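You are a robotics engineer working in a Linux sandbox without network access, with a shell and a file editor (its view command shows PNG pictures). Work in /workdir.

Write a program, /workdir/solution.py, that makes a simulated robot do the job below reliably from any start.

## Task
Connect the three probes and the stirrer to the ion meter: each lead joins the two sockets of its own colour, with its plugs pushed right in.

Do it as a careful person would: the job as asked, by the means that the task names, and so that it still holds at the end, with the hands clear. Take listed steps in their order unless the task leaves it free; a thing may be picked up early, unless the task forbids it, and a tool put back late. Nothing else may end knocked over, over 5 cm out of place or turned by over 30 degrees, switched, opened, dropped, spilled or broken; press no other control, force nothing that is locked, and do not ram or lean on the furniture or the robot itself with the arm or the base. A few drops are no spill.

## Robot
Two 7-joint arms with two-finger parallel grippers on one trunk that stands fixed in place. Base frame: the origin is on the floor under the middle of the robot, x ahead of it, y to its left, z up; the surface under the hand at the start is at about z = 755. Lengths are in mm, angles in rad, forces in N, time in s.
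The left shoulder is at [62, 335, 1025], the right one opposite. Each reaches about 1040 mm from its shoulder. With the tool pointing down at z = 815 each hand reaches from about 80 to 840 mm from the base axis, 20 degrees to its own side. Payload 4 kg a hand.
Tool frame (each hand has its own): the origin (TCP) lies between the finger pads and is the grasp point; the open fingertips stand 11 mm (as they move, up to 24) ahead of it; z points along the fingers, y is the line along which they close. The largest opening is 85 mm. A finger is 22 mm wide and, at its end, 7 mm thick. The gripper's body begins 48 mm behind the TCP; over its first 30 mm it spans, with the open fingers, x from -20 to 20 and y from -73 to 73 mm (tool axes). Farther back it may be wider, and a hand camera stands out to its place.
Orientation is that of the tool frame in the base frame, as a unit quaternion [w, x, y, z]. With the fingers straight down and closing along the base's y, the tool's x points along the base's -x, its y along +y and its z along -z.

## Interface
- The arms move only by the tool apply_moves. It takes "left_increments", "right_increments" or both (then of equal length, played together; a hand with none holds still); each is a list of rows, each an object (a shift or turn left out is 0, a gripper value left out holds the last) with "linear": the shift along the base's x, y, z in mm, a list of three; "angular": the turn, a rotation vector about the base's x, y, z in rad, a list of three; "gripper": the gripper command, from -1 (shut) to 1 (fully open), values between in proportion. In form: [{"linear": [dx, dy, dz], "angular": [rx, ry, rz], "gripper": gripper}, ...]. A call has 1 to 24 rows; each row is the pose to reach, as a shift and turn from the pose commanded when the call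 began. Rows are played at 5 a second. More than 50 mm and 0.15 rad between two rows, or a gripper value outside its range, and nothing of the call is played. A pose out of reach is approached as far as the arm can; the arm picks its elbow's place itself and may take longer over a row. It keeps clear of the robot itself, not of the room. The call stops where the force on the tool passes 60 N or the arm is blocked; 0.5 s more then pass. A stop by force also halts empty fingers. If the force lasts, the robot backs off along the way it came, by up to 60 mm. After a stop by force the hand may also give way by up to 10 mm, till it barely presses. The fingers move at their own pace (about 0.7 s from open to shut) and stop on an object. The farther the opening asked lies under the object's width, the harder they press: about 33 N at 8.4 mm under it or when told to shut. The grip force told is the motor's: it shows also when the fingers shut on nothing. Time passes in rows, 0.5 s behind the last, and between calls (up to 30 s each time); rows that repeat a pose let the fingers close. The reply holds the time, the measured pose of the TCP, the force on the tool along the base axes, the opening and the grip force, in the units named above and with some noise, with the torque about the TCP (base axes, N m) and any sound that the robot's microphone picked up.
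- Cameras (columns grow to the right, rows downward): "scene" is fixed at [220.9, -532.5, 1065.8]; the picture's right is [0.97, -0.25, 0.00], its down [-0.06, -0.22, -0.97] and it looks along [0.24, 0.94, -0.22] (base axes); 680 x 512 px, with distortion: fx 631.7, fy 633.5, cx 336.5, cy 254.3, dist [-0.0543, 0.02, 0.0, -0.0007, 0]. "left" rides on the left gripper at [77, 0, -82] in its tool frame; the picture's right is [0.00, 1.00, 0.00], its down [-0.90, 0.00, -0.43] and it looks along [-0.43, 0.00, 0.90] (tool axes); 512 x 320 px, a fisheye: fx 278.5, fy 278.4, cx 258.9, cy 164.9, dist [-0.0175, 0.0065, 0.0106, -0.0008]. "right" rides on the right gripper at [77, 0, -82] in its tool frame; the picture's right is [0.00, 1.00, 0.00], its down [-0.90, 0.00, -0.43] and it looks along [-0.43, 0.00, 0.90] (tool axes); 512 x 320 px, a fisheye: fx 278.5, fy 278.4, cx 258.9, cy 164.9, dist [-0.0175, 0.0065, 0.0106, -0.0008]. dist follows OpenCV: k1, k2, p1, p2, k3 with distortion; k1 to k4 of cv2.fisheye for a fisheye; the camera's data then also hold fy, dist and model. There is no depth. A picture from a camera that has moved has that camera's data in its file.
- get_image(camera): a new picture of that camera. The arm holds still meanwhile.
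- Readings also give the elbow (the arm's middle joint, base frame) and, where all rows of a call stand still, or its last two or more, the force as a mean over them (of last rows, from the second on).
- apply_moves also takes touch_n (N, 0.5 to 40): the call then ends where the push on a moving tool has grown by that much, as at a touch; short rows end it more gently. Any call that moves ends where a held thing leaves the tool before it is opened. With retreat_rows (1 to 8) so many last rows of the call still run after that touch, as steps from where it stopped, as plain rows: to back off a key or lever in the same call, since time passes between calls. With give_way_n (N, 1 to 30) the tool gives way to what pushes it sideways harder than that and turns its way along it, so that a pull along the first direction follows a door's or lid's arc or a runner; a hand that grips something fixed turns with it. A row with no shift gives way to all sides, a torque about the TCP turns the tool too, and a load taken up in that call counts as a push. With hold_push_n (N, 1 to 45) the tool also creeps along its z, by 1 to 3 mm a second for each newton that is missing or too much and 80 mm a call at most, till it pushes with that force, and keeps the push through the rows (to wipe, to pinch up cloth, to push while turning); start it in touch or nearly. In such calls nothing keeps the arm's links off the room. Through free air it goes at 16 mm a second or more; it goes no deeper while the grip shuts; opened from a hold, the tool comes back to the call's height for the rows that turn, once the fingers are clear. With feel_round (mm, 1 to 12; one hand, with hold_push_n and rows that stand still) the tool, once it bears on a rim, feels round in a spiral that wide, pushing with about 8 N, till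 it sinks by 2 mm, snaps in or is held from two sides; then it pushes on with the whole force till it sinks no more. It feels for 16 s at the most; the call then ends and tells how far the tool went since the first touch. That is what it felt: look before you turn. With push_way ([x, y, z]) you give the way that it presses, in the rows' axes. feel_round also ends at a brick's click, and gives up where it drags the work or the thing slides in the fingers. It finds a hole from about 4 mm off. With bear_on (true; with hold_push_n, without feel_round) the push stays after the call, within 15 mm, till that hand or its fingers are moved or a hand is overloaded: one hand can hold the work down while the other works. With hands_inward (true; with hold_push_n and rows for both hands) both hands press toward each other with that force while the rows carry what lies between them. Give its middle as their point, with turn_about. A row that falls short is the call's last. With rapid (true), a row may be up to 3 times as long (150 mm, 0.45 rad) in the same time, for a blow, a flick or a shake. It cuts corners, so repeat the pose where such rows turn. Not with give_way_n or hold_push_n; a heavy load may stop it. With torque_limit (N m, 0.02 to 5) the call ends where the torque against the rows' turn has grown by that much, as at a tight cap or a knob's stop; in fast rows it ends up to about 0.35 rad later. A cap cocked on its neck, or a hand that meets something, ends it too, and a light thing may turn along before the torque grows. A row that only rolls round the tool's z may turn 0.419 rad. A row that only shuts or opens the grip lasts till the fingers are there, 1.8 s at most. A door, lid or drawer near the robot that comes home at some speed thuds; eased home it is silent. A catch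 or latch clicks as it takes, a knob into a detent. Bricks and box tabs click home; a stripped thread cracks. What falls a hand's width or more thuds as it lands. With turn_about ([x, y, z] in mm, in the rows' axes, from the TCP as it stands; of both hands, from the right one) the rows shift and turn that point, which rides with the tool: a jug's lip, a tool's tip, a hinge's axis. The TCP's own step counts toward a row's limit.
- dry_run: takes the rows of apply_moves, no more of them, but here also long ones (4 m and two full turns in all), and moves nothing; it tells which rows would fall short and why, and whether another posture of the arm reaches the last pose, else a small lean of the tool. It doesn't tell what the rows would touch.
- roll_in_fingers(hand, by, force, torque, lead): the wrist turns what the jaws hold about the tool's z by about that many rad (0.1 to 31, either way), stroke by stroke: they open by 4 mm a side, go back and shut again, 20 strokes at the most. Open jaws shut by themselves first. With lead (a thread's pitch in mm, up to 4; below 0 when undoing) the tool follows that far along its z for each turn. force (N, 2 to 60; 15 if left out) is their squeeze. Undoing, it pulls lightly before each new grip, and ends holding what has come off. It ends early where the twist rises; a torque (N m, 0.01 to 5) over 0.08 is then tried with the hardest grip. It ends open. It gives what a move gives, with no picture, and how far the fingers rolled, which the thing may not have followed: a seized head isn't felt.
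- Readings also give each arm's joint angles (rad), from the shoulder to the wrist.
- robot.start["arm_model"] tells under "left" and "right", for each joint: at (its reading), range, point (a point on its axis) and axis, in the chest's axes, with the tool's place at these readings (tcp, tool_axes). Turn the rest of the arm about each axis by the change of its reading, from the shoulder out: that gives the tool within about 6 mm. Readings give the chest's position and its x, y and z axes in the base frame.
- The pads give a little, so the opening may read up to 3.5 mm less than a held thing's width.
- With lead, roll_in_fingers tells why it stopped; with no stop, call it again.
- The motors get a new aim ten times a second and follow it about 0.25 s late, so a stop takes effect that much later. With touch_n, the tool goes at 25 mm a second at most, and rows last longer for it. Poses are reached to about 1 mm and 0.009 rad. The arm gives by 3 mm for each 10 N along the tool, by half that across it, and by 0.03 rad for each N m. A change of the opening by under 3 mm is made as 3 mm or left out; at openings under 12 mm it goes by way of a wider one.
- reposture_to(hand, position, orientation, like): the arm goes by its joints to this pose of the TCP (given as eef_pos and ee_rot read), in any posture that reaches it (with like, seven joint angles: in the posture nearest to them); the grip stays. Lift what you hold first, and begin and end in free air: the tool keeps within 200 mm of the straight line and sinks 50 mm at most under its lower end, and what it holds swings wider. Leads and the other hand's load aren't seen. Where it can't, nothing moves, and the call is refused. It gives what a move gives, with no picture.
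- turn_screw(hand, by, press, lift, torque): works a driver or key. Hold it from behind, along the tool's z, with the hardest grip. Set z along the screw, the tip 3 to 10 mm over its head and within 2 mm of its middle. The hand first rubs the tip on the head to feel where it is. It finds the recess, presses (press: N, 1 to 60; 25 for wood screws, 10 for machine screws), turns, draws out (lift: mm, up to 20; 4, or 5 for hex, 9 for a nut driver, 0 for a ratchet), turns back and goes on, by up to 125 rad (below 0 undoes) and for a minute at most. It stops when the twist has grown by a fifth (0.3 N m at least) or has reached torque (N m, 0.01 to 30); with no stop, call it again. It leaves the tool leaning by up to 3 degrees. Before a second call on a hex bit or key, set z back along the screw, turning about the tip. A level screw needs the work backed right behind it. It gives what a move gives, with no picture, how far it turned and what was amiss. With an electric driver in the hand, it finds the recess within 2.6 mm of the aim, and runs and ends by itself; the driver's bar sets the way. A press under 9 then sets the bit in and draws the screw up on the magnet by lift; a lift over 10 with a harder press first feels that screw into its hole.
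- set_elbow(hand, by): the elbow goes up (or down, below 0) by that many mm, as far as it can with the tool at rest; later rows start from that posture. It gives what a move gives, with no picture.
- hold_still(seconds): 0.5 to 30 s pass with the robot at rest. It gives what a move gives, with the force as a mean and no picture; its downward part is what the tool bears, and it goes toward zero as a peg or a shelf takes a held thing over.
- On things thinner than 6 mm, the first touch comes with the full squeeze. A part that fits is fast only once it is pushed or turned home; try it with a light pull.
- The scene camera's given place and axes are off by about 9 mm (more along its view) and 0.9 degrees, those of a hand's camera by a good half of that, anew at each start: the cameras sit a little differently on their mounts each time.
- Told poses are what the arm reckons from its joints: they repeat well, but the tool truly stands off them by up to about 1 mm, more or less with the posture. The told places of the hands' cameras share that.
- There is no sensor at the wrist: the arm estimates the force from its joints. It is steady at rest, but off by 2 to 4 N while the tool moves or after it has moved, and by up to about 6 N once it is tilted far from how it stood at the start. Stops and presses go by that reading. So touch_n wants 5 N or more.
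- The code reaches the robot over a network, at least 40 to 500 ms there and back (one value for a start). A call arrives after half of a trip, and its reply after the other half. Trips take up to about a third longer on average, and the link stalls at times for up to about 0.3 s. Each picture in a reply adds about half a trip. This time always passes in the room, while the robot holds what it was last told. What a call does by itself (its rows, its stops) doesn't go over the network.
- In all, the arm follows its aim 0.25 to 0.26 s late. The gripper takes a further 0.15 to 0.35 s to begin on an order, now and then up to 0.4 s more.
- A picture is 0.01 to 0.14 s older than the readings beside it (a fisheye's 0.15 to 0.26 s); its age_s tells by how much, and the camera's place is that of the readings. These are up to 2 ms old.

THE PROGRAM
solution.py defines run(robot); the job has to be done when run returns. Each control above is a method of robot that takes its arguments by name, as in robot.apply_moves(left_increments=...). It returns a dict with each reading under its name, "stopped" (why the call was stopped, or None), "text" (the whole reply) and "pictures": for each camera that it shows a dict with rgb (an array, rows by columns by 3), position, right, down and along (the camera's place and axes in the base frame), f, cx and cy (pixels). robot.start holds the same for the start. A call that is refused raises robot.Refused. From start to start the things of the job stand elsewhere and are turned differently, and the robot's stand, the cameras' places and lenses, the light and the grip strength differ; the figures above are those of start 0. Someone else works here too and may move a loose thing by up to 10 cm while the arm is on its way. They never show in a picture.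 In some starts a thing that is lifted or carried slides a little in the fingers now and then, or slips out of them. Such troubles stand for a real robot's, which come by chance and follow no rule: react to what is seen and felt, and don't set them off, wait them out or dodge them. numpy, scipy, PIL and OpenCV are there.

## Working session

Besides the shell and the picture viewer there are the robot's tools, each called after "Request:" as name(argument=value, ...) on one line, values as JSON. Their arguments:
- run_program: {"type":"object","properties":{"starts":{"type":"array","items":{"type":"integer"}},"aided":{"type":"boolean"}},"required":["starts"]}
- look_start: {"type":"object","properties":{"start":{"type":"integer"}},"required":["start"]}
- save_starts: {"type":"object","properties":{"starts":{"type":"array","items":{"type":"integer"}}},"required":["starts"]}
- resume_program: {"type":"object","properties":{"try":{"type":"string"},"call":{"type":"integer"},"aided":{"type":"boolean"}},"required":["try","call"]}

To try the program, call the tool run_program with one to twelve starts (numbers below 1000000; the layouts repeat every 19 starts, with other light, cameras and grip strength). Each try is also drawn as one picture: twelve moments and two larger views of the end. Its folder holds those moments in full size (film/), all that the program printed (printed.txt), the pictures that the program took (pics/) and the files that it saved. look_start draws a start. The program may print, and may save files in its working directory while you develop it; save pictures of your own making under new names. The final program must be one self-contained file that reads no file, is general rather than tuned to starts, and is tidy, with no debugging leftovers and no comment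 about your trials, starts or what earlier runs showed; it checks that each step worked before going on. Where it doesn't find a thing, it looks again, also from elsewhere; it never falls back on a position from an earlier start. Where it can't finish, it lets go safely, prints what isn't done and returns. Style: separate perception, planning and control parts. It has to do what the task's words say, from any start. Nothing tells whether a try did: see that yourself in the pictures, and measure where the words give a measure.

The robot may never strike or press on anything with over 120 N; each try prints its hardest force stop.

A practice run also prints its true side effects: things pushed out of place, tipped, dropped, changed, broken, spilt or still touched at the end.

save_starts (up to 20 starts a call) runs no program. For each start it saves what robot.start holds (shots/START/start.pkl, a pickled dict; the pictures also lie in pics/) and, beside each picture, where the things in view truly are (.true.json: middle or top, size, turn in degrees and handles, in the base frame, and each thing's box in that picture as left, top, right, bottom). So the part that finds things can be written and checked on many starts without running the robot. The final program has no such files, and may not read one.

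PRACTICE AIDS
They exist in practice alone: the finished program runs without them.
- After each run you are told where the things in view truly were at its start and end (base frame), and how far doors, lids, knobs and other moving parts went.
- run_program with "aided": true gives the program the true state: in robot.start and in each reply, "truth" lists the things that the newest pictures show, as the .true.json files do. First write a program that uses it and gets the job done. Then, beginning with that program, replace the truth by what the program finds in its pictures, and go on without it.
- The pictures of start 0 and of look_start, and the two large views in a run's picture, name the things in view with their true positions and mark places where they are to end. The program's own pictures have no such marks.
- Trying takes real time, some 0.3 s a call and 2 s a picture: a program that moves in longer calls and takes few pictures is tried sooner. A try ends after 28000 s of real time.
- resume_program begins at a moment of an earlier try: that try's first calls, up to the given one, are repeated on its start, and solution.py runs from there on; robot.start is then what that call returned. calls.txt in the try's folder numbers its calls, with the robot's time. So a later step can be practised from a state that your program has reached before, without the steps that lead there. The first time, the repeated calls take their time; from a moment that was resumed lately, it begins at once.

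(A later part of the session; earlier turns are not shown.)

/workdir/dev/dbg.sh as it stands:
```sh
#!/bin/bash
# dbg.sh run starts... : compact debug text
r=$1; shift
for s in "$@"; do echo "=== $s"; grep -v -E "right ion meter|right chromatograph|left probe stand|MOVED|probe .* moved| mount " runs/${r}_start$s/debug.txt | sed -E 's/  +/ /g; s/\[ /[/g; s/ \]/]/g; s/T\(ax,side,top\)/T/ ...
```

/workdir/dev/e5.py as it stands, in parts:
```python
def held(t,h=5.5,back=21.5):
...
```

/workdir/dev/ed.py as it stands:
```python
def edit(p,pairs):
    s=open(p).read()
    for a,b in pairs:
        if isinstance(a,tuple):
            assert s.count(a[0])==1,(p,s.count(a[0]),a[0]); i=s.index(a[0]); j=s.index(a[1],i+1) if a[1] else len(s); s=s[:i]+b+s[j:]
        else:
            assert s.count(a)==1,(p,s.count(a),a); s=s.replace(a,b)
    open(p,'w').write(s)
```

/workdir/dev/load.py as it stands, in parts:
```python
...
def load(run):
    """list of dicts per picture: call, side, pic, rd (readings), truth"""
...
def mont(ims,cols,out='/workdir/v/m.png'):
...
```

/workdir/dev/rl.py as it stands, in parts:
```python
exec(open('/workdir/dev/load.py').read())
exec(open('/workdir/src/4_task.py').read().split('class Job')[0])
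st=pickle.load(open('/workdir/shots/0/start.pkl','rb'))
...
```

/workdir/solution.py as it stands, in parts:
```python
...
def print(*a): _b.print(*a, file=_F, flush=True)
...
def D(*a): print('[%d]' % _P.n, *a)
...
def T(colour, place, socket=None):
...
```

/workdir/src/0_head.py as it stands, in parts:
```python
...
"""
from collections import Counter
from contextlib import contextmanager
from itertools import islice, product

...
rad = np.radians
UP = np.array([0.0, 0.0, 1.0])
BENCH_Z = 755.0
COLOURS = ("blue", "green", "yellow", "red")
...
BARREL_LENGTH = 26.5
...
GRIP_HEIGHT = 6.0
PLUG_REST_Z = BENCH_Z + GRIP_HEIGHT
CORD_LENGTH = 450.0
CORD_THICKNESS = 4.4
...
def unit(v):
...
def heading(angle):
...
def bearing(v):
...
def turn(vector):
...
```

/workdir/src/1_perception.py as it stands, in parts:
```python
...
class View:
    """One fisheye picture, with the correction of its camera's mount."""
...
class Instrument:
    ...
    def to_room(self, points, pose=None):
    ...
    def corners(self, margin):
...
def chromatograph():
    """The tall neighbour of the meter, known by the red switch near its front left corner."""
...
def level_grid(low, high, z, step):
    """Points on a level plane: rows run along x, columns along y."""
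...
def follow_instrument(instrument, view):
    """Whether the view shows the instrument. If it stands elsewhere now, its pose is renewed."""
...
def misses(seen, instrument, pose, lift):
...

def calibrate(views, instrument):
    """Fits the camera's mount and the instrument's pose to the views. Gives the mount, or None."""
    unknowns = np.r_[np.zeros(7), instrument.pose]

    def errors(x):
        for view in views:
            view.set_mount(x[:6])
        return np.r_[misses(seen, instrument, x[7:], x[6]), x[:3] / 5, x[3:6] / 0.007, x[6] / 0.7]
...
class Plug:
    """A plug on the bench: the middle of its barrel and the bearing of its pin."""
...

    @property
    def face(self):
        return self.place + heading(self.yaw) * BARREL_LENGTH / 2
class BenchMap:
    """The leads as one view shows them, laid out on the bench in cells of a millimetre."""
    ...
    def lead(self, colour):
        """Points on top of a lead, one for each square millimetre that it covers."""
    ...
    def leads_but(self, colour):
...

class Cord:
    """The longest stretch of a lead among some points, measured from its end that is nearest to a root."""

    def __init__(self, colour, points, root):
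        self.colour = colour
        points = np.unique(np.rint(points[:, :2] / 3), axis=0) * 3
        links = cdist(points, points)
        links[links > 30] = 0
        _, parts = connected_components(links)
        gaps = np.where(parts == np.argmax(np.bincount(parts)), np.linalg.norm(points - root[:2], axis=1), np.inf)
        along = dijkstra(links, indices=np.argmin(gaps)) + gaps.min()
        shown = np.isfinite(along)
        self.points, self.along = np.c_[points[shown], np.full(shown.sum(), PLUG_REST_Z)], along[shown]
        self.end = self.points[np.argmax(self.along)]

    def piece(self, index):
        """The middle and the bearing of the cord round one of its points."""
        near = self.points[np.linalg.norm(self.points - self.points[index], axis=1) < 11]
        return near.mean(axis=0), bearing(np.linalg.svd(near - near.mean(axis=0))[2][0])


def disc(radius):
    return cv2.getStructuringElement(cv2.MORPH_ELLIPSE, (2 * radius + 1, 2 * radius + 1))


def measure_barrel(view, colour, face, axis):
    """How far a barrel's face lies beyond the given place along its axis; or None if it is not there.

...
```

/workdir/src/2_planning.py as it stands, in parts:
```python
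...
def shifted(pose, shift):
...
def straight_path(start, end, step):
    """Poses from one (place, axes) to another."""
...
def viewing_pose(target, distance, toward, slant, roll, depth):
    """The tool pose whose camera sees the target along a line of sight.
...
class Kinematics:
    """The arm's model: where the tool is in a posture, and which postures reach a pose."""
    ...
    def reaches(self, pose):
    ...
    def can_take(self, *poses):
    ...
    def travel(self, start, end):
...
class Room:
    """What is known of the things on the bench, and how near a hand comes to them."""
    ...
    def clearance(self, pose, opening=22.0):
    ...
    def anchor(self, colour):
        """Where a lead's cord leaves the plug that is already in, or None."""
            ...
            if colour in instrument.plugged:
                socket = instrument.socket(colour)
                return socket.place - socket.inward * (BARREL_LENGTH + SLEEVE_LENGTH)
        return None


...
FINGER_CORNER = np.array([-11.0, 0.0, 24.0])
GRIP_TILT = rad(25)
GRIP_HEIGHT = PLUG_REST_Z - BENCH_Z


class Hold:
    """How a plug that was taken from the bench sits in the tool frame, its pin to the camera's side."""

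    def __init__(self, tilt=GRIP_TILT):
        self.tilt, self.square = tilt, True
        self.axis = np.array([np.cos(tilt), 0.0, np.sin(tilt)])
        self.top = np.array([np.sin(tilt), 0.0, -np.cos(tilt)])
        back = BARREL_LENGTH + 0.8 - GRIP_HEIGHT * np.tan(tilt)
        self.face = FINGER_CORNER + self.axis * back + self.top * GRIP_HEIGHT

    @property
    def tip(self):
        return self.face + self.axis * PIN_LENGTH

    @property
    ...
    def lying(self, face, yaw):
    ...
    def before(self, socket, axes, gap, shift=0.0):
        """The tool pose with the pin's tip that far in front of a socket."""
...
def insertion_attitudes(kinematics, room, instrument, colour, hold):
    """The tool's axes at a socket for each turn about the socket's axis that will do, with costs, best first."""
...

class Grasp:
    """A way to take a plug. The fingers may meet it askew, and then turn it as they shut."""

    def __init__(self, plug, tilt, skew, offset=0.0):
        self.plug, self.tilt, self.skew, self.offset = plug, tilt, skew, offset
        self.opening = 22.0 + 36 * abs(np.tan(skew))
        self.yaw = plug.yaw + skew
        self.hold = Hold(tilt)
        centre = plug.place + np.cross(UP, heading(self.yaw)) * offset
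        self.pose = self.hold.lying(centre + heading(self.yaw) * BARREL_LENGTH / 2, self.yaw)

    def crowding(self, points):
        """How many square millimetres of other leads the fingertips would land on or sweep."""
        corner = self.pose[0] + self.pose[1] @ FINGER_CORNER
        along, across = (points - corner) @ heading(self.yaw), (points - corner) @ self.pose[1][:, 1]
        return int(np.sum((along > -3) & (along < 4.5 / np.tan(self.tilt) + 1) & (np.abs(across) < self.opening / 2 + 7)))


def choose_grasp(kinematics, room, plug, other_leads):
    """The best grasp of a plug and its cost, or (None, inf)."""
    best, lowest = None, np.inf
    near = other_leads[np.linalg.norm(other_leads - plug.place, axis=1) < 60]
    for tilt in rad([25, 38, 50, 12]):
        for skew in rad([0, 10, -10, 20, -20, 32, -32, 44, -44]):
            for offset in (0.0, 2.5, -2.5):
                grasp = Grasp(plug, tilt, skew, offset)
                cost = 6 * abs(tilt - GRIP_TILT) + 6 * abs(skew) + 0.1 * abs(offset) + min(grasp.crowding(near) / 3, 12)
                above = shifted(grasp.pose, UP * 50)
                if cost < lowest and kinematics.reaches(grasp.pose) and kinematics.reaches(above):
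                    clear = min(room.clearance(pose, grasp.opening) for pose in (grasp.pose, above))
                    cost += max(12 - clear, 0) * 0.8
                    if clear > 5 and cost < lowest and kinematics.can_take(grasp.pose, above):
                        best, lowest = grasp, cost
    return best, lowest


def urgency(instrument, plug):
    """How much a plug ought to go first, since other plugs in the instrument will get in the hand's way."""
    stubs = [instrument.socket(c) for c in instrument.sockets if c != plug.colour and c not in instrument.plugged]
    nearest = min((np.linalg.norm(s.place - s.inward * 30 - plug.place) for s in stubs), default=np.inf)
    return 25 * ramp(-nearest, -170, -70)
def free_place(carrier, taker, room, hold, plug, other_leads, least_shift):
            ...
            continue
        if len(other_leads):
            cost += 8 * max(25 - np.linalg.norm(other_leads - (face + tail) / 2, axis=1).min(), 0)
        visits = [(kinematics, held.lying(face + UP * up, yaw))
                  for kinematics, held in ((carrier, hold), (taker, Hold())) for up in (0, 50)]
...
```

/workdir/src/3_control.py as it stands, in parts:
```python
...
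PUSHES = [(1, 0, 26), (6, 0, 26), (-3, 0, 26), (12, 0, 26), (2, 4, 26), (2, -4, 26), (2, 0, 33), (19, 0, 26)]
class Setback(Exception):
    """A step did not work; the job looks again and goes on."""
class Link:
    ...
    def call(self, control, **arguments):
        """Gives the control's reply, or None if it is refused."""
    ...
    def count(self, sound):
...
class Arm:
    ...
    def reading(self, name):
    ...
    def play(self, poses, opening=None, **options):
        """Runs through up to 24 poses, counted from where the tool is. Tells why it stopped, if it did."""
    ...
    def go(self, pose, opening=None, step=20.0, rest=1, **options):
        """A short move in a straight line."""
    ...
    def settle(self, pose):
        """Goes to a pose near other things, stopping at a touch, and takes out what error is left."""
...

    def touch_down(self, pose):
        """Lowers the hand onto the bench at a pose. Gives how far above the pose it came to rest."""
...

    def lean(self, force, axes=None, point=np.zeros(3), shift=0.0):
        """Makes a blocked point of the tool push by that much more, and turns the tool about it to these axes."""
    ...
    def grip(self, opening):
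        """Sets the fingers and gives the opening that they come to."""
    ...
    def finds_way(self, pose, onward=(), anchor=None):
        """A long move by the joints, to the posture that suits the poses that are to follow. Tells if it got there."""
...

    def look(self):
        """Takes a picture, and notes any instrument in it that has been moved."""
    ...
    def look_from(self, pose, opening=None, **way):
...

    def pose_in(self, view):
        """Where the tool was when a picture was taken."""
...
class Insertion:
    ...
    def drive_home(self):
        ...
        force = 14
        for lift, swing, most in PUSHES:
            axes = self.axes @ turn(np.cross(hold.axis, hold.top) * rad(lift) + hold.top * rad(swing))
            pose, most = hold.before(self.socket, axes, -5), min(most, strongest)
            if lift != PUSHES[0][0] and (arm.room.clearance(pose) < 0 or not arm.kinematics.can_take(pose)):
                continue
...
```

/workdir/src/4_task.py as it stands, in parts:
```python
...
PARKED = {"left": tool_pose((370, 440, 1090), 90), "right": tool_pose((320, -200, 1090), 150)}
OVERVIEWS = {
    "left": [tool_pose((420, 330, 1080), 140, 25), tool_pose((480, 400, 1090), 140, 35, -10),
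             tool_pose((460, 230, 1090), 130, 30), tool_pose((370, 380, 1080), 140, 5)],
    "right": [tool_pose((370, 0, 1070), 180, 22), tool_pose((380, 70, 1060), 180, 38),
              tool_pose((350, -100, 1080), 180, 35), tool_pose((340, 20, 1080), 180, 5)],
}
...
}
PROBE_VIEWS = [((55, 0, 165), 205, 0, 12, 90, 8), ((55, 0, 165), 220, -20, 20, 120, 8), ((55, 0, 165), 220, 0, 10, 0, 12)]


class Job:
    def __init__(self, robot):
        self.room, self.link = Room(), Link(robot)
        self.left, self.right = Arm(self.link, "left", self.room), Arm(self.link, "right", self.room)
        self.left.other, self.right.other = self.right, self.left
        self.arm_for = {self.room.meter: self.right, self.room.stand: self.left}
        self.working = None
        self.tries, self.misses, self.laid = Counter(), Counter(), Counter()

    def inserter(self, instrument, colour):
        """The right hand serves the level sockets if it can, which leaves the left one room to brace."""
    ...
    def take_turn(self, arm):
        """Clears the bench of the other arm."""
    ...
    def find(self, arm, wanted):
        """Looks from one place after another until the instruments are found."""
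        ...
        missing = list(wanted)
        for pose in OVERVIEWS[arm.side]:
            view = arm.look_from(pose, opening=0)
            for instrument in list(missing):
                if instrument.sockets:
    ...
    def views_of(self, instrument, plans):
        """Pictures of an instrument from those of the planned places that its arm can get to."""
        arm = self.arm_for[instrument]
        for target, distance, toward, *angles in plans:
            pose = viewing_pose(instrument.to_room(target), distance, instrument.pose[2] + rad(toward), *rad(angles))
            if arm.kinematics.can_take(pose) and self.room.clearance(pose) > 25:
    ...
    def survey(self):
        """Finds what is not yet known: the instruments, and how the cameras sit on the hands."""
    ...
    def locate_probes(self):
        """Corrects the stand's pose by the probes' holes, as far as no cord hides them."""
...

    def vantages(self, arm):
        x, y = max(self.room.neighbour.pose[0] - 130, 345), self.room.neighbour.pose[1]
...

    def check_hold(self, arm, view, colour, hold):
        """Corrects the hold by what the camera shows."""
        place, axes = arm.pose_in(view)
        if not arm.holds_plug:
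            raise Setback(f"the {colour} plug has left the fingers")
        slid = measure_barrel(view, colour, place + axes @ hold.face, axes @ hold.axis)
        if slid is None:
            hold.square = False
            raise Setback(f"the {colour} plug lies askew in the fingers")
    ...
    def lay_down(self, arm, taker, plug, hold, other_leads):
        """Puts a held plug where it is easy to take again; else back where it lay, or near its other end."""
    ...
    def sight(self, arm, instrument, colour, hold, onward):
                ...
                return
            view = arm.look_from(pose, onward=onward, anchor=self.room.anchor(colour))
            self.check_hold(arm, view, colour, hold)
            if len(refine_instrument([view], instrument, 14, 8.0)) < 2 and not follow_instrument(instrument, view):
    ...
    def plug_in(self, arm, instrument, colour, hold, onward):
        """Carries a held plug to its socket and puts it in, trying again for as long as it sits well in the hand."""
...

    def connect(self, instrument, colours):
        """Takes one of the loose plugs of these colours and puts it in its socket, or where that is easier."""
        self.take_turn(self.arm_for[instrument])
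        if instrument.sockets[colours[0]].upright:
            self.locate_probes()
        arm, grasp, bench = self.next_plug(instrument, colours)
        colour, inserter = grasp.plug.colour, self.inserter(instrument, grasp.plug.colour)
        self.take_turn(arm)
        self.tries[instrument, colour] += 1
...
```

```bash
cd /workdir && cat > /tmp/e2.py <<'EOF'
exec(open('/workdir/dev/ed.py').read())
edit('/workdir/src/0_head.py', [("from collections import Counter\n", "from collections import Counter, namedtuple\n")])
edit('/workdir/src/1_perception.py', [
(("class Cord:", "def disc(radius):"), '''class Cord:
    """The longest stretch of a lead among some points, measured from its anchor or else from its left end."""

    def __init__(self, colour, points, anchor=None):
        self.colour, self.anchor = colour, anchor
        points = np.unique(np.rint(points[:, :2] / 3), axis=0) * 3
        links = cdist(points, points)
        links[links > 30] = 0
        _, parts = connected_components(links)
        gaps = points[:, 1].max() - points[:, 1] if anchor is None else np.linalg.norm(points - anchor[:2], axis=1)
        gaps[parts != np.argmax(np.bincount(parts))] = np.inf
        along = dijkstra(links, indices=np.argmin(gaps)) + gaps.min()
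        shown = np.isfinite(along)
        self.points, self.along = np.c_[points[shown], np.full(shown.sum(), PLUG_REST_Z)], along[shown]
        self.end = self.points[np.argmax(self.along)]
        self.hidden = 0.0 if anchor is None else float(np.clip(CORD_LENGTH - self.along.max(), 0, 150))

    def nearest(self, place):
        return np.argmin(np.linalg.norm(self.points - place, axis=1))

    def piece(self, index):
        """The middle and the bearing of the cord round one of its points."""
        near = self.points[np.linalg.norm(self.points - self.points[index], axis=1) < 11]
        return near.mean(axis=0), bearing(np.linalg.svd(near - near.mean(axis=0))[2][0])


'''),
])
edit('/workdir/src/2_planning.py', [
("GRIP_HEIGHT = PLUG_REST_Z - BENCH_Z\n", ""),
(("class Hold:", "    @property\n    def tip"), '''class Hold:
    """How a plug that was taken from the bench sits in the tool frame, its pin to the camera's side.

    Fingertips that keep a rise above the bench pass over other cords, but hold a plug only well enough to move it.
    """

    def __init__(self, tilt=GRIP_TILT, rise=0.0):
        self.tilt, self.square = tilt, not rise
        self.axis = np.array([np.cos(tilt), 0.0, np.sin(tilt)])
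        self.top = np.array([np.sin(tilt), 0.0, -np.cos(tilt)])
        back = np.interp(tilt, rad([0, 12]), [24, 16]) if rise else BARREL_LENGTH + 0.8 - GRIP_HEIGHT * np.tan(tilt)
        self.face = FINGER_CORNER + self.axis * back + self.top * (GRIP_HEIGHT - rise)

'''),
(("class Grasp:", "def urgency"), '''class Grasp:
    """A way to take a plug or a piece of cord. The fingers may meet it askew, and then turn it as they shut."""

    def __init__(self, plug, tilt, skew, offset=0.0, rise=0.0, cost=0.0):
        self.plug, self.tilt, self.skew, self.offset, self.rise = plug, tilt, skew, offset, rise
        self.cost = cost + 6 * abs(skew) + 0.1 * abs(offset) + (6 + 4 * tilt if rise else 6 * abs(tilt - GRIP_TILT))
        self.opening = 22.0 + 36 * abs(np.tan(skew))
        self.yaw = plug.yaw + skew
        self.hold = Hold(tilt, rise)
        centre = plug.place + np.cross(UP, heading(self.yaw)) * offset
        self.pose = self.hold.lying(centre + heading(self.yaw) * BARREL_LENGTH / 2, self.yaw)

    def crowding(self, points):
        """How many square millimetres of other leads the fingertips would land on or sweep."""
        points = points - (self.pose[0] + self.pose[1] @ FINGER_CORNER)
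        along, across, height = points @ heading(self.yaw), points @ self.pose[1][:, 1], points[:, 2]
        slope = np.tan(self.tilt)
        under = (height > 0.5) & (-along - 1 < height * slope) & ((along - 1) * slope < height) & (along < 23)
        return int(np.sum(under & (np.abs(across) < self.opening / 2 + 7)))


def plug_grasps(plug):
    stances = [(rad(tilt), 0.0) for tilt in (25, 38, 50, 12)] + [(rad(tilt), CORD_THICKNESS) for tilt in (0, 12, 25)]
    return [Grasp(plug, tilt, skew, offset, rise) for tilt, rise in stances
            for skew in rad([0, 10, -10, 20, -20, 32, -32, 44, -44]) for offset in (0.0, 2.5, -2.5)]


def cord_grasps(cord, spared):
    """Ways to pinch a cord, the better the nearer to its loose end, but not within a length that is spared."""
    for back in np.arange(spared, cord.along.max() - 70, 12.0):
        place, yaw = cord.piece(np.argmin(np.abs(cord.along.max() - back - cord.along)))
        for side, tilt, skew in product((0, np.pi), rad([25, 5, 45]), rad([0, 25, -25])):
            yield Grasp(Plug(cord.colour, place, yaw + side), tilt, skew, cost=(back - spared) / 15)


def choose_grasp(kinematics, room, grasps, other_leads):
    """The best of some grasps and its cost, or (None, inf)."""
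    best, lowest = None, np.inf
    for grasp in grasps:
        above = shifted(grasp.pose, UP * 50)
        if grasp.cost < lowest and grasp.pose[0][0] > room.front and kinematics.reaches(grasp.pose):
            cost = grasp.cost + min(grasp.crowding(other_leads) / 2, 30)
            clear = min(room.clearance(pose, grasp.opening) for pose in (grasp.pose, above)) if cost < lowest else 0
            cost += max(12 - clear, 0) * 0.8
            if clear > 5 and cost < lowest and kinematics.can_take(grasp.pose, above):
                best, lowest = grasp, cost
    return best, lowest


def drag_pose(kinematics, room, grasp, cord, other_leads):
    """The pose above the bench to which a pinched cord is drawn for its plug to trail into the open; or None."""
    pinch, lift = grasp.plug.place, UP * (45 + 0.3 * cord.hidden)
    slack = cord.along[cord.nearest(pinch)]
    trailing = cord.along.max() + cord.hidden - slack
    choices = []
    for place in pinch + level_grid((-240, -240), (241, 241), 0, 20.0).reshape(-1, 3):
        if place[0] > room.front + 25 and (cord.anchor is None or np.linalg.norm(place + lift - cord.anchor) < slack):
            trail = cord.end - place
            rest = place + unit(trail) * min(trailing, np.linalg.norm(trail))
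            cost = 0.1 * np.linalg.norm(place - pinch) + 2 * max(trailing + 40 - np.linalg.norm(trail), 0)
            cost += 4 * max(25 - room.clearance(Hold().lying(rest, bearing(trail))), 0)
            cost += 3 * max(room.front + 50 - rest[0], 0)
            cost += 3 * (25 - np.linalg.norm(other_leads - rest, axis=1).min(initial=25))
            swing = turn(UP * np.clip(np.arcsin(np.cross(unit(cord.end - pinch), unit(trail))[2]), -0.8, 0.8))
            choices.append((cost, (place + swing @ (grasp.pose[0] - pinch), swing @ grasp.pose[1])))
    for _, pose in sorted(choices, key=lambda choice: choice[0]):
        path = straight_path(shifted(grasp.pose, lift), shifted(pose, lift), 25)
        if room.clearance(pose) > 10 and all(room.clearance(step) > 4 for step in path) and kinematics.can_take(pose, *path):
            return path[-1]
    return None


'''),
("""        if len(other_leads):
            cost += 8 * max(25 - np.linalg.norm(other_leads - (face + tail) / 2, axis=1).min(), 0)
""", """        cost += 8 * (25 - np.linalg.norm(other_leads - (face + tail) / 2, axis=1).min(initial=25))
"""),
])
edit('/workdir/src/3_control.py', [
(("    def touch_down(self, pose):", "    def lean("), '''    def touch_down(self, pose, beyond=7.0):
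        """Lowers the hand to a pose and beyond, until it touches. Gives how far above the pose it came to rest."""
        self.settle(shifted(pose, UP * 16))
        self.play(straight_path(self.pose, shifted(pose, -UP * beyond), 4.0), touch_n=5)
        return self.place[2] - pose[0][2]

    def let_go(self):
        """Lowers what the fingers hold as far as the way is clear, opens them and rises."""
        path = straight_path(self.pose, shifted(self.pose, UP * (BENCH_Z + 22 - self.place[2])), 10.0)
        path = list(takewhile(lambda pose: self.room.clearance(pose) > 3 and self.kinematics.reaches(pose), path))
        if path:
            self.play(path, touch_n=6)
        self.grip(28)
        self.go(shifted(self.pose, UP * 70), touch_n=15)

'''),
(("    def look(self):", "    def pose_in"), '''    def look(self, opening=None):
        """Takes a picture at rest, and notes any instrument in it that has been moved."""
        self.play([self.pose] * (1 if opening is None else 4), opening)
        view = View(self.link.call("get_image", camera=self.side)["pictures"][self.side], self.mount)
        for instrument in (self.room.meter, self.room.stand):
            if instrument.pose is not None:
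                was = instrument.pose  # D(
                follow_instrument(instrument, view)
                if instrument.pose is not was: D('MOVED', instrument.name, was[:2], instrument.pose[:2], round(np.degrees(instrument.pose[2] - was[2])))
        return view

    def views_from(self, poses, opening=None):
        """Pictures from those of the poses that the arm gets to."""
        return (self.look(opening) for pose in poses if self.finds_way(pose))

'''),
("""        for lift, swing, most in PUSHES:
""", """        for number, (lift, swing, most) in enumerate(PUSHES):
"""),
("if lift != PUSHES[0][0] and (arm", "if number and (arm"),
])
edit('/workdir/src/0_head.py', [("import islice, product", "import islice, product, takewhile")])
edit('/workdir/src/4_task.py', [
(("PROBE_VIEWS = ", "class Job:"), '''PROBE_VIEWS = [((55, 0, 165), 205, 0, 12, 90, 8), ((55, 0, 165), 220, -20, 20, 120, 8), ((55, 0, 165), 220, 0, 10, 0, 12)]
INSPECTION_VIEWS = {
    "probe stand": [((25, -20, 110), 300, -10, 50, 160, 20), ((25, -20, 110), 300, -35, 45, 150, 20),
                    ((25, -20, 110), 300, 15, 45, 135, 20), ((25, -20, 110), 330, -20, 35, 110, 10)],
    "ion meter": [((-15, 0, 34), 260, 0, 20, 175, 20), ((-15, 0, 34), 260, 25, 25, 115, 5),
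                  ((-15, 0, 34), 280, 0, 12, 0, 8)],
}

# A way to get at a loose plug. Without a grasp, the plug is first to be drawn out by its cord.
Choice = namedtuple("Choice", "delay cost colour arm grasp bench", defaults=[None] * 3)


'''),
("        self.working = None\n", "        self.working, self.pops = None, 0\n"),
("""        for pose in OVERVIEWS[arm.side]:
            view = arm.look_from(pose, opening=0)
""", """        for view in arm.views_from(OVERVIEWS[arm.side], opening=0):
"""),
(("""        arm = self.arm_for[instrument]
        for target, distance""", "    def calibrate"), '''        self.take_turn(self.arm_for[instrument])
        poses = (viewing_pose(instrument.to_room(target), distance, instrument.pose[2] + rad(toward), *rad(angles))
                 for target, distance, toward, *angles in plans)
        return self.arm_for[instrument].views_from(pose for pose in poses if self.room.clearance(pose) > 25)

'''),
("""        arm = self.arm_for[instrument]
        self.take_turn(arm)
        mount =""", """        arm = self.arm_for[instrument]
        mount ="""),
(("    def vantages(self, arm):", "    def check_hold("), '''    def bench_maps(self, arm):
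        """Maps of one part of the bench after another, from the arm's own side on."""
        self.take_turn(arm)
        x, y = max(self.room.neighbour.pose[0] - 130, 345), self.room.neighbour.pose[1]
        yaw, shifts = (-np.pi / 2, (50, 190, -60, 320)) if arm is self.right else (np.pi / 2, (560, 420, 640, 280))
        poses = [viewing_pose(np.array([x, y + shift, PLUG_REST_Z]), 310, yaw, 0, 0, rad(12)) for shift in shifts]
        return (BenchMap(view, self.room.instruments) for view in arm.views_from(poses, opening=70))

    def choices(self, instrument, colours, bench):
        """The ways to get at the loose plugs that a map allows. The stand is served in order, from right to left."""
        room = self.room
        for rank, colour in enumerate(colours):
            plug = min(bench.plugs(colour), key=lambda plug: plug.place[1], default=None)
            delay = 8 * self.tries[instrument, colour] + 60 * rank * (instrument is room.stand)
            if plug is None:
                yield Choice(delay, 45, colour)
                continue
            delay -= urgency(instrument, plug) if instrument is room.meter else 0
            wrong_end = 20 * (room.anchor(colour) is None and plug.place[1] > room.meter.pose[1] + 160)
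            inserter, other_leads, cramped = self.inserter(instrument, colour), bench.leads_but(colour), True
            for arm in (inserter, inserter.other):
                grasp, cost = choose_grasp(arm.kinematics, room, plug_grasps(plug), other_leads)
                if grasp is not None:
                    cost += wrong_end + 4 * (arm is not inserter) + 7 * self.misses[arm, instrument, colour]
                    D('  ', colour, arm.side, plug.place[:2], round(np.degrees(plug.yaw)), 'cost %.1f %+.1f' % (cost, delay)) if cost > 5 and arm is inserter and delay < 50 else None
                    cramped = False
                    yield Choice(delay, cost, colour, arm, grasp, bench)
            yield Choice(delay, 3 * wrong_end + (-10 if cramped else 24), colour)

    def next_plug(self, instrument, colours):
        """Looks over the bench until an easy plug shows. Gives the best choice, and all the maps."""
        found, maps = [], []
        for bench in self.bench_maps(self.arm_for[instrument]):
            maps.append(bench)
            found += self.choices(instrument, colours, bench)
            found.sort(key=lambda choice: choice.delay + choice.cost)
            if found[0].grasp is not None and found[0].cost < 14:
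                break
        if not found:
            raise Setback(f"the bench before the {instrument.name} cannot be seen")
        return found[0], maps

    # ---- handling a lead

    def close_look(self, arm, grasp, onward):
        """Brings the open hand over a grasp, and maps the bench from there."""
        self.take_turn(arm)
        hover = shifted(grasp.pose, UP * 70 - heading(grasp.yaw) * 15)
        if not arm.kinematics.can_take(hover) or self.room.clearance(hover, 46) < 5:
            hover = shifted(grasp.pose, UP * 50)
        arm.travel(hover, onward=[grasp.pose, *onward])
        return BenchMap(arm.look(opening=46), self.room.instruments)

    def fetch(self, instrument, colour, maps):
        """Draws a plug that is hidden or cannot be taken into the open by its cord."""
        room, arms = self.room, (self.arm_for[instrument], self.arm_for[instrument].other)
        points, other_leads = np.vstack([m.lead(colour) for m in maps]), np.vstack([m.leads_but(colour) for m in maps])
        points = points[points[:, 0] > room.front - 10]
        if len(points) < 200:
            raise Setback(f"the {colour} lead is not to be seen")
        cord = Cord(colour, points, room.anchor(colour))
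        spared = (60 if cord.hidden < 40 else 25) + 35 * (self.tries["fetch", colour] % 4)
        self.tries["fetch", colour] += 1
        plans = [(*choose_grasp(arm.kinematics, room, cord_grasps(cord, spared), other_leads), arm) for arm in arms]
        for grasp, _, arm in sorted(plans, key=lambda plan: plan[1] + 3 * (plan[2] is not self.working)):
            goal = grasp and drag_pose(arm.kinematics, room, grasp, cord, other_leads)
            if goal:
                break
        else:
            raise Setback(f"there is no room to draw on the {colour} cord")
        D('fetch', arm.side, colour, 'end', cord.end[:2], 'len %.0f+%.0f' % (cord.along.max(), cord.hidden), 'pinch', grasp.plug.place[:2], round(np.degrees(grasp.yaw)), 'cost %.1f' % _, 'to', goal[0])
        points = self.close_look(arm, grasp, [goal]).lead(colour)
        points = points[np.linalg.norm(points - grasp.plug.place, axis=1) < 22]
        if len(points) < 60:
            raise Setback(f"the {colour} cord is no longer where it was")
        near = Cord(colour, points)
        aside = (near.piece(near.nearest(grasp.plug.place))[0] - grasp.plug.place) @ grasp.pose[1][:, 1]
        pose = shifted(grasp.pose, grasp.pose[1][:, 1] * aside)
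        arm.go(shifted(pose, UP * 40), opening=grasp.opening, touch_n=14)
        height = arm.touch_down(pose)
        arm.play([shifted(arm.pose, UP * 0.5)])
        arm.grip(0)
        D('   aside %.1f height %.1f' % (aside, height), 'opening', arm.reading('opening'))
        try:
            arm.go(shifted(arm.pose, UP * (goal[0][2] - arm.place[2])), touch_n=10)
            arm.play(straight_path(arm.pose, goal, 20.0), touch_n=8)
            D('   drawn to', arm.place, 'F', arm.force, 'opening', arm.reading('opening'))
        finally:
            arm.let_go()

    def pick(self, arm, grasp, onward):
        """Takes a plug from the bench after a close look. Gives how it is held."""
        colour, bench = grasp.plug.colour, self.close_look(arm, grasp, onward)
        plugs = [plug for plug in bench.plugs(colour) if np.linalg.norm(plug.place - grasp.plug.place) < 20]
        if not plugs:
            raise Setback(f"the {colour} plug is no longer where it was")
        grasp, cost = choose_grasp(arm.kinematics, self.room, plug_grasps(plugs[0]), bench.leads_but(colour))
        if cost > 30:
            raise Setback(f"there is no room to take the {colour} plug")
        D('pick', arm.side, colour, plugs[0].place[:2], round(np.degrees(plugs[0].yaw)), 'tilt/skew', np.degrees([grasp.tilt, grasp.skew]), grasp.offset, 'cost %.1f' % cost, 'HIGH' if grasp.rise else '', T(colour, plugs[0].place))
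        arm.go(shifted(grasp.pose, UP * 40), opening=grasp.opening)
        height = arm.touch_down(grasp.pose, beyond=0.0 if grasp.rise else 7.0)
        if height < -1 or not grasp.rise:
            arm.play([shifted(arm.pose, UP * 0.5)])
        opening = arm.grip(0)
        D('   height %.1f' % height, 'opening', opening, 'grip', arm.reading('gripper_force'))
        if opening < 9:
            raise Setback(f"the fingers missed the {colour} plug")
        hold = grasp.hold
        hold.face = hold.face - hold.top * 0.3
        hold.square = hold.square and abs(height) < 2.5 and opening < 13.5
        return hold

'''),
("""                if not arm.holds_plug:
                    return

""", """                if not arm.holds_plug:
                    return
        arm.let_go()

"""),
("""            view = arm.look_from(pose, onward=onward, anchor=self.room.anchor(colour))
""", """            arm.travel(pose, onward=onward, anchor=self.room.anchor(colour))
            view = arm.look()
"""),
("""        socket = instrument.socket(colour)
        arm.play([arm.pose])
        view = arm.look()
""", """        socket, view = instrument.socket(colour), arm.look()
"""),
(("    def connect(self, instrument, colours):", None), '''    def transfer(self, instrument, arm, grasp, bench):
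        """Takes a plug and puts it in its socket, or where that will be easier."""
        colour, inserter = grasp.plug.colour, self.inserter(instrument, grasp.plug.colour)

        def seated(hold):
            if arm is not inserter or not hold.fit:
                return []
            attitudes = insertion_attitudes(arm.kinematics, self.room, instrument, colour, hold)
            return [hold.before(instrument.socket(colour), axes, 0) for _, axes in attitudes[:1]]

        self.misses[arm, instrument, colour] += 1
        if instrument.sockets[colour].upright and arm is inserter:
            self.locate_probes()
        hold = self.pick(arm, grasp, seated(grasp.hold))
        try:
            arm.go(shifted(arm.pose, UP * 55), step=15)
            if not arm.holds_plug:
                raise Setback(f"the {colour} plug has left the fingers")
            if hold.square:
                self.check_hold(arm, arm.look(), colour, hold)
            if seated(hold):
                self.misses[arm, instrument, colour] -= 1
                self.plug_in(arm, instrument, colour, hold, seated(hold))
            else:
                self.misses[arm, instrument, colour] -= 0.7 * (arm is inserter)
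                self.tries[instrument, colour] -= 0.8
        finally:
            if arm.holds_plug:
                self.lay_down(arm, inserter, grasp.plug, hold, bench.leads_but(colour))

    def connect(self, instrument, colours):
        """Takes the next step toward filling the instrument's sockets of these colours."""
        choice, maps = self.next_plug(instrument, colours)
        self.tries[instrument, choice.colour] += 1
        if choice.grasp is not None:
            self.transfer(instrument, choice.arm, choice.grasp, choice.bench)
        else:
            for arm in (self.left, self.right):
                self.misses[arm, instrument, choice.colour] /= 2
            self.fetch(instrument, choice.colour, maps)
            self.tries[instrument, choice.colour] -= 0.7

    # ---- the whole job

    def inspect(self):
        """Looks at the plugs that were put in, and strikes from the record those that are out again."""
        pops, doubts = self.link.count("pop"), []
        for instrument in (self.room.stand, self.room.meter):
            gaps = dict.fromkeys(instrument.plugged, np.inf)
            for view in self.views_of(instrument, INSPECTION_VIEWS[instrument.name]) if gaps else ():
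                for colour in gaps:
                    socket = instrument.socket(colour)
                    gap = measure_barrel(view, colour, socket.place, socket.inward)
                    gaps[colour] = min(gaps[colour], np.inf if gap is None else abs(gap))
                D('inspect', instrument.name, [(c, (lambda g: g and round(float(g), 1))(measure_barrel(view, c, instrument.socket(c).place, instrument.socket(c).inward))) for c in COLOURS if c in gaps])
                if max(gaps.values()) < SEATED_GAP - 9:  # D(
                    break  # D(
            doubts += [(gap, instrument, colour) for colour, gap in gaps.items() if gap > SEATED_GAP]
        for _, instrument, colour in sorted(doubts, key=lambda doubt: -doubt[0])[:pops - self.pops]:
            print(f"the {colour} plug has come out of the {instrument.name}")
            instrument.plugged.discard(colour)
        self.pops = pops

    def open_sockets(self):
        room = self.room
        for instrument, order in ((room.meter, COLOURS), (room.stand, COLOURS[::-1])):
            colours = [colour for colour in order if colour not in instrument.plugged]
            if colours:
                yield instrument, colours

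    def recover(self, setbacks):
        """Frees the working hand; after every third setback, also looks for the instruments anew."""
        arm = self.working
        try:
            if arm.reading("opening") < 26:
                arm.grip(28)
            if arm.place[2] < BENCH_Z + 90:
                arm.go(shifted(arm.pose, UP * 60), touch_n=15)
            if setbacks % 3 == 0:
                for instrument, arm in self.arm_for.items():
                    self.find(arm, [instrument])
        except Setback as setback:
            print(setback)

    def withdraw(self):
        """Takes both hands away from the work."""
        for arm in (self.left, self.right):
            try:
                if not arm.finds_way(PARKED[arm.side]):
                    arm.go(shifted(arm.pose, UP * max(PARKED[arm.side][0][2] - arm.place[2], 0)), touch_n=15)
            except Setback as setback:
                print(setback)

    def run(self):
        setbacks = 0
        for _ in range(40):
            try:
                self.survey()
                if self.link.count("pop") > self.pops or not any(self.open_sockets()):
                    self.inspect()
                if not any(self.open_sockets()):
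                    break
                self.connect(*next(self.open_sockets()))
            except Setback as setback:
                print(setback)
                if setback.__context__: D('  after:', setback.__context__)
                setbacks += 1
                self.recover(setbacks)
                if setbacks >= 5: break  # D(
        self.withdraw()
        for instrument, colours in self.open_sockets():
            print(f"Not done: no plug in the {instrument.name}'s socket of colour {', '.join(colours)}.")
        D('DONE', self.room.meter.plugged, self.room.stand.plugged, self.link.sounds)


def run(robot):
    Job(robot).run()
'''),
("# A way to get at", "SEATED_GAP = 3.0\n\n# A way to get at"),
])
EOF
python3 /tmp/e2.py && ./build.sh && python3 -c "
import ast;ast.parse(open('solution.py').read())" && grep -n "look_from\|cords_but\|vantages" src/*; grep -h -o "heard[^|]*" runs/01[0-8]*/printed.txt runs/01[0-8]*/debug.txt 2>/dev/null | cut -c1-40 | sort | uniq -c | sort -rn | head
```

```text
      6 heard: snap', 'heard: snap', 'heard: sna
      4 heard: snap']
      1 heard: thud, thud
      1 heard: snap', 'heard: snap']
      1 heard: snap', 'heard: snap', 'heard: thu
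      1 heard: snap T(ax,side,top) [-0.2 -0.8  0
      1 heard: snap T(ax,side,top) [ 1.6 -0.2  0
      1 heard: snap T(ax,side,top) [ 1.5 -0.5  0
      1 heard: snap T(ax,side,top) [ 0.8 -1.   0
      1 heard: snap 
```

```bash
cd /workdir && cat > dev/off.py <<'EOF'
# offline rebuild of room + mounts from a run's debug.txt
exec(open('/workdir/dev/rl.py').read())
import re
def rebuild(run):
    pics,log=load(run); txt=open(f'/workdir/runs/{run}/debug.txt').read()
    nums=lambda s:[float(x) for x in re.findall(r'-?\d+\.?\d*',s)]
    room=Room(); mounts={}
    for side,inst in (('left',room.stand),('right',room.meter)):
        v=nums(re.search(side+r' mount(.*)',txt).group(1)); mounts[side]=np.r_[v[:3],rad(v[3:6])]; inst.pose=np.r_[v[6:8],rad(v[8])]
    v=nums(re.findall(r'chromatograph(.*)',txt)[0]); room.neighbour.pose=np.r_[v[:2],0]
    room.front,room.left=v[0]-200,v[1]+755
    st=log[0][2]; K={s:Kinematics(st,s) for s in ('left','right')}
    def view(call):
        p=min(pics,key=lambda p:abs(p['call']-call)); return View(p['pic'],mounts[p['side']])
    return room,K,view,pics,log
EOF
cat > dev/t21.py <<'EOF'
exec(open('/workdir/dev/off.py').read())
import time
for run,side,calls,colour,pl in (('020_start18','right',(68,72),'green',()),('020_start8','left',(304,408,449,524,581),'yellow',COLOURS),('020_start8','right',(304,),'red',COLOURS)):
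    room,K,view,pics,log=rebuild(run); room.meter.plugged=set(pl)
    for c in calls:
        t=time.time(); b=BenchMap(view(c),room.instruments); ps=b.plugs(colour)
        if not ps: print(run,c,'none'); continue
        g,cost=choose_grasp(K[side],room,plug_grasps(ps[0]),b.leads_but(colour))
        print(run,c,ps[0].place,g and (np.degrees([g.tilt,g.skew]),g.offset,g.rise),round(cost,1),'%.1fs'%(time.time()-t))
EOF
python3 dev/t21.py; for s in 11 5; do python3 - <<EOF
exec(open('/workdir/dev/off.py').read())
pics,log=load('020_start$s'); print([(p['call'],p['side'][0]) for p in pics][12:])
EOF
done; W=150 dev/dbg.sh 020 11 5 | grep -v -E "feel|SNAP|brace|held|height"
```

```text
020_start18 68 [499.5 -36.3 761. ] (array([12.,  0.]), 0.0, 4.4) 6.8 0.3s
020_start18 72 [499.6 -35.9 761. ] (array([12.,  0.]), 0.0, 4.4) 6.8 0.2s
020_start8 304 [328.9 458.4 761. ] (array([0., 0.]), 0.0, 4.4) 6.0 0.3s
020_start8 408 [329.9 458.6 761. ] (array([0., 0.]), 0.0, 4.4) 6.0 0.1s
020_start8 449 [370.2 427.  761. ] (array([0., 0.]), 0.0, 4.4) 6.0 0.1s
020_start8 524 [394.9 440.4 761. ] (array([0., 0.]), 0.0, 4.4) 6.0 0.1s
020_start8 581 [375.4 335.4 761. ] (array([0., 0.]), 0.0, 4.4) 6.0 0.2s
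020_start8 304 [391.8 471.9 761. ] (array([38.,  0.]), 0.0, 0.0) 21.4 0.2s
[(63, 'r'), (67, 'r'), (71, 'r'), (74, 'r'), (83, 'r'), (87, 'r'), (98, 'r'), (123, 'r'), (126, 'r'), (137, 'r'), (141, 'r'), (152, 'r'), (176, 'r'), (180, 'r'), (188, 'r'), (193, 'r'), (206, 'r'), (241, 'r'), (251, 'r'), (254, 'r'), (262, 'r'), (266, 'r'), (277, 'r'), (308, 'r'), (311, 'r'), (314, 'r'), (317, 'r')]
[(63, 'r'), (66, 'r'), (70, 'r'), (74, 'r'), (83, 'r'), (88, 'r'), (99, 'r'), (125, 'r'), (128, 'r'), (138, 'r'), (142, 'r'), (154, 'r'), (177, 'r'), (180, 'r'), (188, 'r'), (192, 'r'), (203, 'r'), (226, 'r'), (229, 'r'), (237, 'r'), (241, 'r'), (253, 'r'), (277, 'l'), (286, 'r'), (294, 'r'), (300, 'r'), (313, 'r'), (338, 'l'), (342, 'l'), (346, 'l'), (354, 'l'), (362, 'l'), (382, 'l'), (386, 'l'), (390, 'l'), (400, 'l'), (409, 'l'), (430, 'l'), (434, 'l'), (437, 'l'), (441, 'l'), (446, 'l'), (450, 'l'), (454, 'l'), (457, 'l'), (461, 'l'), (466, 'l'), (470, 'l'), (474, 'l'), (477, 'l'), (481, 'l'), (486, 'l')]
=== 11
[71] blue right [491.8 -104.6] -84 cost 1.6 +0.0
[71] green right [542. -49.] -90 cost 17.8 -15.6
[74] pick right yellow [389.9 22.8] -92 T [390.0, 24.0, 761.0] -2.0 90
[123] blue right [491.9 -104.3] -85 cost 1.6 +0.0
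[123] green right [541.9 -48.2] -89 cost 18.0 -15.8
[126] pick right blue [492.1 -104.] -83 tilt/skew [38. 0.] -2.5 cost 1.6 T [492.0, -103.0, 761.0] 6.0 90
[176] green right [542.1 -48.2] -89 cost 18.0 -15.8
[180] pick right green [541.5 -48.] -90 tilt/skew [25. -10.] -2.5 cost 17.2 T [542.0, -47.0, 761.0] 0.0 90
[215] JAM 1 0 6.1@19 6.5@21 9.5@21 12.1@23 tip [-0.2 2.] F [-4.5 -2.4] T [-5.6 0.2 -1.2] tilt 91
[223] JAM 6 0 12.2@8 12.0@8 11.9@13 12.0@16 12.2@17 12.6@23 13.1@26 13.5@26 tip [-0.8 0.4] F [2.4 9.9] T [-7.2 -0.1 -0.2] tilt 100
[230] LOST -3 0 13.4@6 13.4@6 13.4@9 13.5@14 13.5@17 14.7@21 15.4@24 tip [-0.6 -0.2] F [-4. -9.8] T [-8.8 0.6 -0.5] tilt 87
the green plug does not go into the ion meter
[241] lay down at [481.7 -43.3 781.7] -89
the green socket of the ion meter is out of reach
[254] pick right green [482.6 -49.4] -88 T [483.0, -48.0, 764.0] 89.0 78
[286] JAM 1 0 4.5@19 4.3@20 4.8@25 4.9@24 tip [-1. 1.1] F [-2.1 0.9] T [-0.1 0.1 2.3] tilt 81
no plug to take for red
no plug to take for red
[320] DONE {'blue', 'yellow', 'green'} set() ['heard: snap', 'heard: snap', 'heard: snap']
=== 5
[70] red left [515.3 -23.4] -88 cost 4.0 +0.0
[74] pick right green [558.9 18.8] -84 T [559.0, 19.0, 761.0] 5.0 90
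[125] red left [515.6 -23.8] -87 cost 4.0 +0.0
[128] pick right blue [427.7 9.8] -92 T [428.0, 10.0, 761.0] -1.0 90
[177] red left [515.5 -23.8] -87 cost 4.0 +0.0
[180] pick right yellow [460.6 -64.8] -89 T [460.0, -65.0, 761.0] 0.0 90
[192] sight moved [-2.1 0.2] -0.1
[226] red left [515.4 -23.3] -87 cost 4.0 +0.0
[229] pick right red [514.9 -25.] -86 T [515.0, -24.0, 761.0] 3.0 90
[277] red right [490.9 451.1] 92 cost 2.4 -40.0
[277] red left [490.9 451.1] 92 cost 4.0 -40.0
[277] yellow left [416.3 424.8] 79 cost 12.0 +20.0
[286] pick right red [491.8 454.5] 91 tilt/skew [38. -10.] 0.0 cost 2.4 T [490.0, 453.0, 761.0] 1.0 90
[342] yellow left [415.6 424.9] 80 cost 12.0 +0.0
[346] pick left yellow [415.8 425.4] 79 tilt/skew [25. 0.] 0.0 cost 12.0 T [416.0, 427.0, 761.0] -13.0 90
[390] pick left green [524.7 502.4] 77 T [524.0, 504.0, 761.0] -13.0 90
no plug to take for blue
no plug to take for blue
no plug to take for blue
[488] DONE {'yellow', 'red', 'blue', 'green'} {'yellow', 'red', 'green'} ['heard: snap', 'heard: snap', 'heard: snap', 'heard: snap', 'heard: snap', '
```

```bash
cd /workdir && cat > dev/t22.py <<'EOF'
exec(open('/workdir/dev/off.py').read())
import time
ims=[]
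for run,sl,colour,mp,sp in (('020_start11',slice(13,14),'red',(),()),('020_start11',slice(-4,None),'red',COLOURS[:3],()),('020_start18',slice(-4,None),'red',COLOURS[:3],()),
      ('020_start5',slice(-4,None),'blue',COLOURS,COLOURS[1:]),('020_start8',slice(-4,None),'yellow',COLOURS,('red','green','blue')),('020_start6',slice(-4,None),'blue',COLOURS,COLOURS[1:])):
    room,K,view,pics,log=rebuild(run); room.meter.plugged=set(mp); room.stand.plugged=set(sp)
    calls=[p['call'] for p in pics[sl]] if mp else [71]
    t=time.time(); maps=[BenchMap(view(c),room.instruments) for c in calls]
    points=np.vstack([m.lead(colour) for m in maps]); others=np.vstack([m.leads_but(colour) for m in maps]); points=points[points[:,0]>room.front-10]
    cord=Cord(colour,points,room.anchor(colour)); spared=60 if cord.hidden<40 else 25
    im=np.zeros((500,900,3),np.uint8); px=lambda p:(int(650-p[1]),int(780-p[0]))
    for p in others[::2]: cv2.circle(im,px(p),0,(90,90,90),-1)
    for p in points[::2]: cv2.circle(im,px(p),0,(200,100,0),-1)
    for p,a in zip(cord.points,cord.along): cv2.circle(im,px(p),1,(255,int(255*a/cord.along.max()),255),-1)
    for inst in room.instruments:
        for c in inst.corners(0): cv2.polylines(im,[cv2.convexHull(np.array([px(p) for p in c]))],True,(0,160,160))
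    cv2.line(im,px((room.front,700)),px((room.front,-300)),(0,0,255)); cv2.circle(im,px(cord.end),7,(255,255,0),1)
    for side in ('left','right'):
        g,cost=choose_grasp(K[side],room,cord_grasps(cord,spared),others)
        goal=g and drag_pose(K[side],room,g,cord,others)
        print(run,side,'len %.0f+%.0f'%(cord.along.max(),cord.hidden),g and (g.plug.place[:2],np.degrees([g.yaw,g.tilt,g.skew])),round(cost,1),goal and goal[0],'%.1fs'%(time.time()-t))
        if goal: cv2.arrowedLine(im,px(g.pose[0]),px(goal[0]),(0,255,0) if side=='left' else (255,60,60),2)
    cv2.putText(im,run,(5,20),0,0.7,(255,255,255),1); ims.append(cv2.resize(im,None,fx=0.8,fy=0.8,interpolation=cv2.INTER_AREA))
mont(ims,2)
EOF
python3 dev/t22.py
```

```text
020_start11 left len 459+0 (array([514.7, -21. ]), array([291.3,  25. ,   0. ])) 4.8 [470.5 129.6 826.4] 1.0s
020_start11 right len 459+0 (array([514.7, -21. ]), array([291.3,  25. ,   0. ])) 4.8 [470.5 129.6 826.4] 1.7s
020_start11 left len 476+0 (array([515.3, -32.2]), array([298.5,  25. ,   0. ])) 5.6 [427.2  35.8 826.4] 1.7s
020_start11 right len 476+0 (array([515.3, -32.2]), array([298.5,  25. ,   0. ])) 5.6 [427.2  35.8 826.4] 2.7s
020_start18 left len 488+0 (array([418.2, 185.1]), array([-63.4,  25. ,   0. ])) 15.2 [354.6 415.9 826.4] 1.9s
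020_start18 right len 488+0 (array([418.2, 185.1]), array([-63.4,  25. ,   0. ])) 15.2 [352.3 234.9 826.4] 2.8s
020_start5 left len 243+150 (array([539.2, 305.6]), array([272.7,  25. ,   0. ])) 3.0 [530.6  73.1 871.4] 1.9s
020_start5 right len 243+150 (array([518.7, 237. ]), array([109.1,  25. ,   0. ])) 6.4 [546.3 148.5 871.4] 2.3s
020_start8 left len 452+0 (array([405.3, 274.9]), array([191.6,  25. ,   0. ])) 5.1 [314.3 101.8 826.4] 2.3s
020_start8 right len 452+0 (array([405.3, 274.9]), array([11.6, 25. ,  0. ])) 4.8 [296.2  88.  826.4] 3.5s
020_start6 left len 255+150 (array([484.7, 285.3]), array([93.8, 25. ,  0. ])) 6.4 [510.6 155.6 871.4] 1.8s
020_start6 right len 255+150 (array([484.7, 285.3]), array([93.8, 25. ,  0. ])) 6.4 [510.6 155.6 871.4] 2.3s
```

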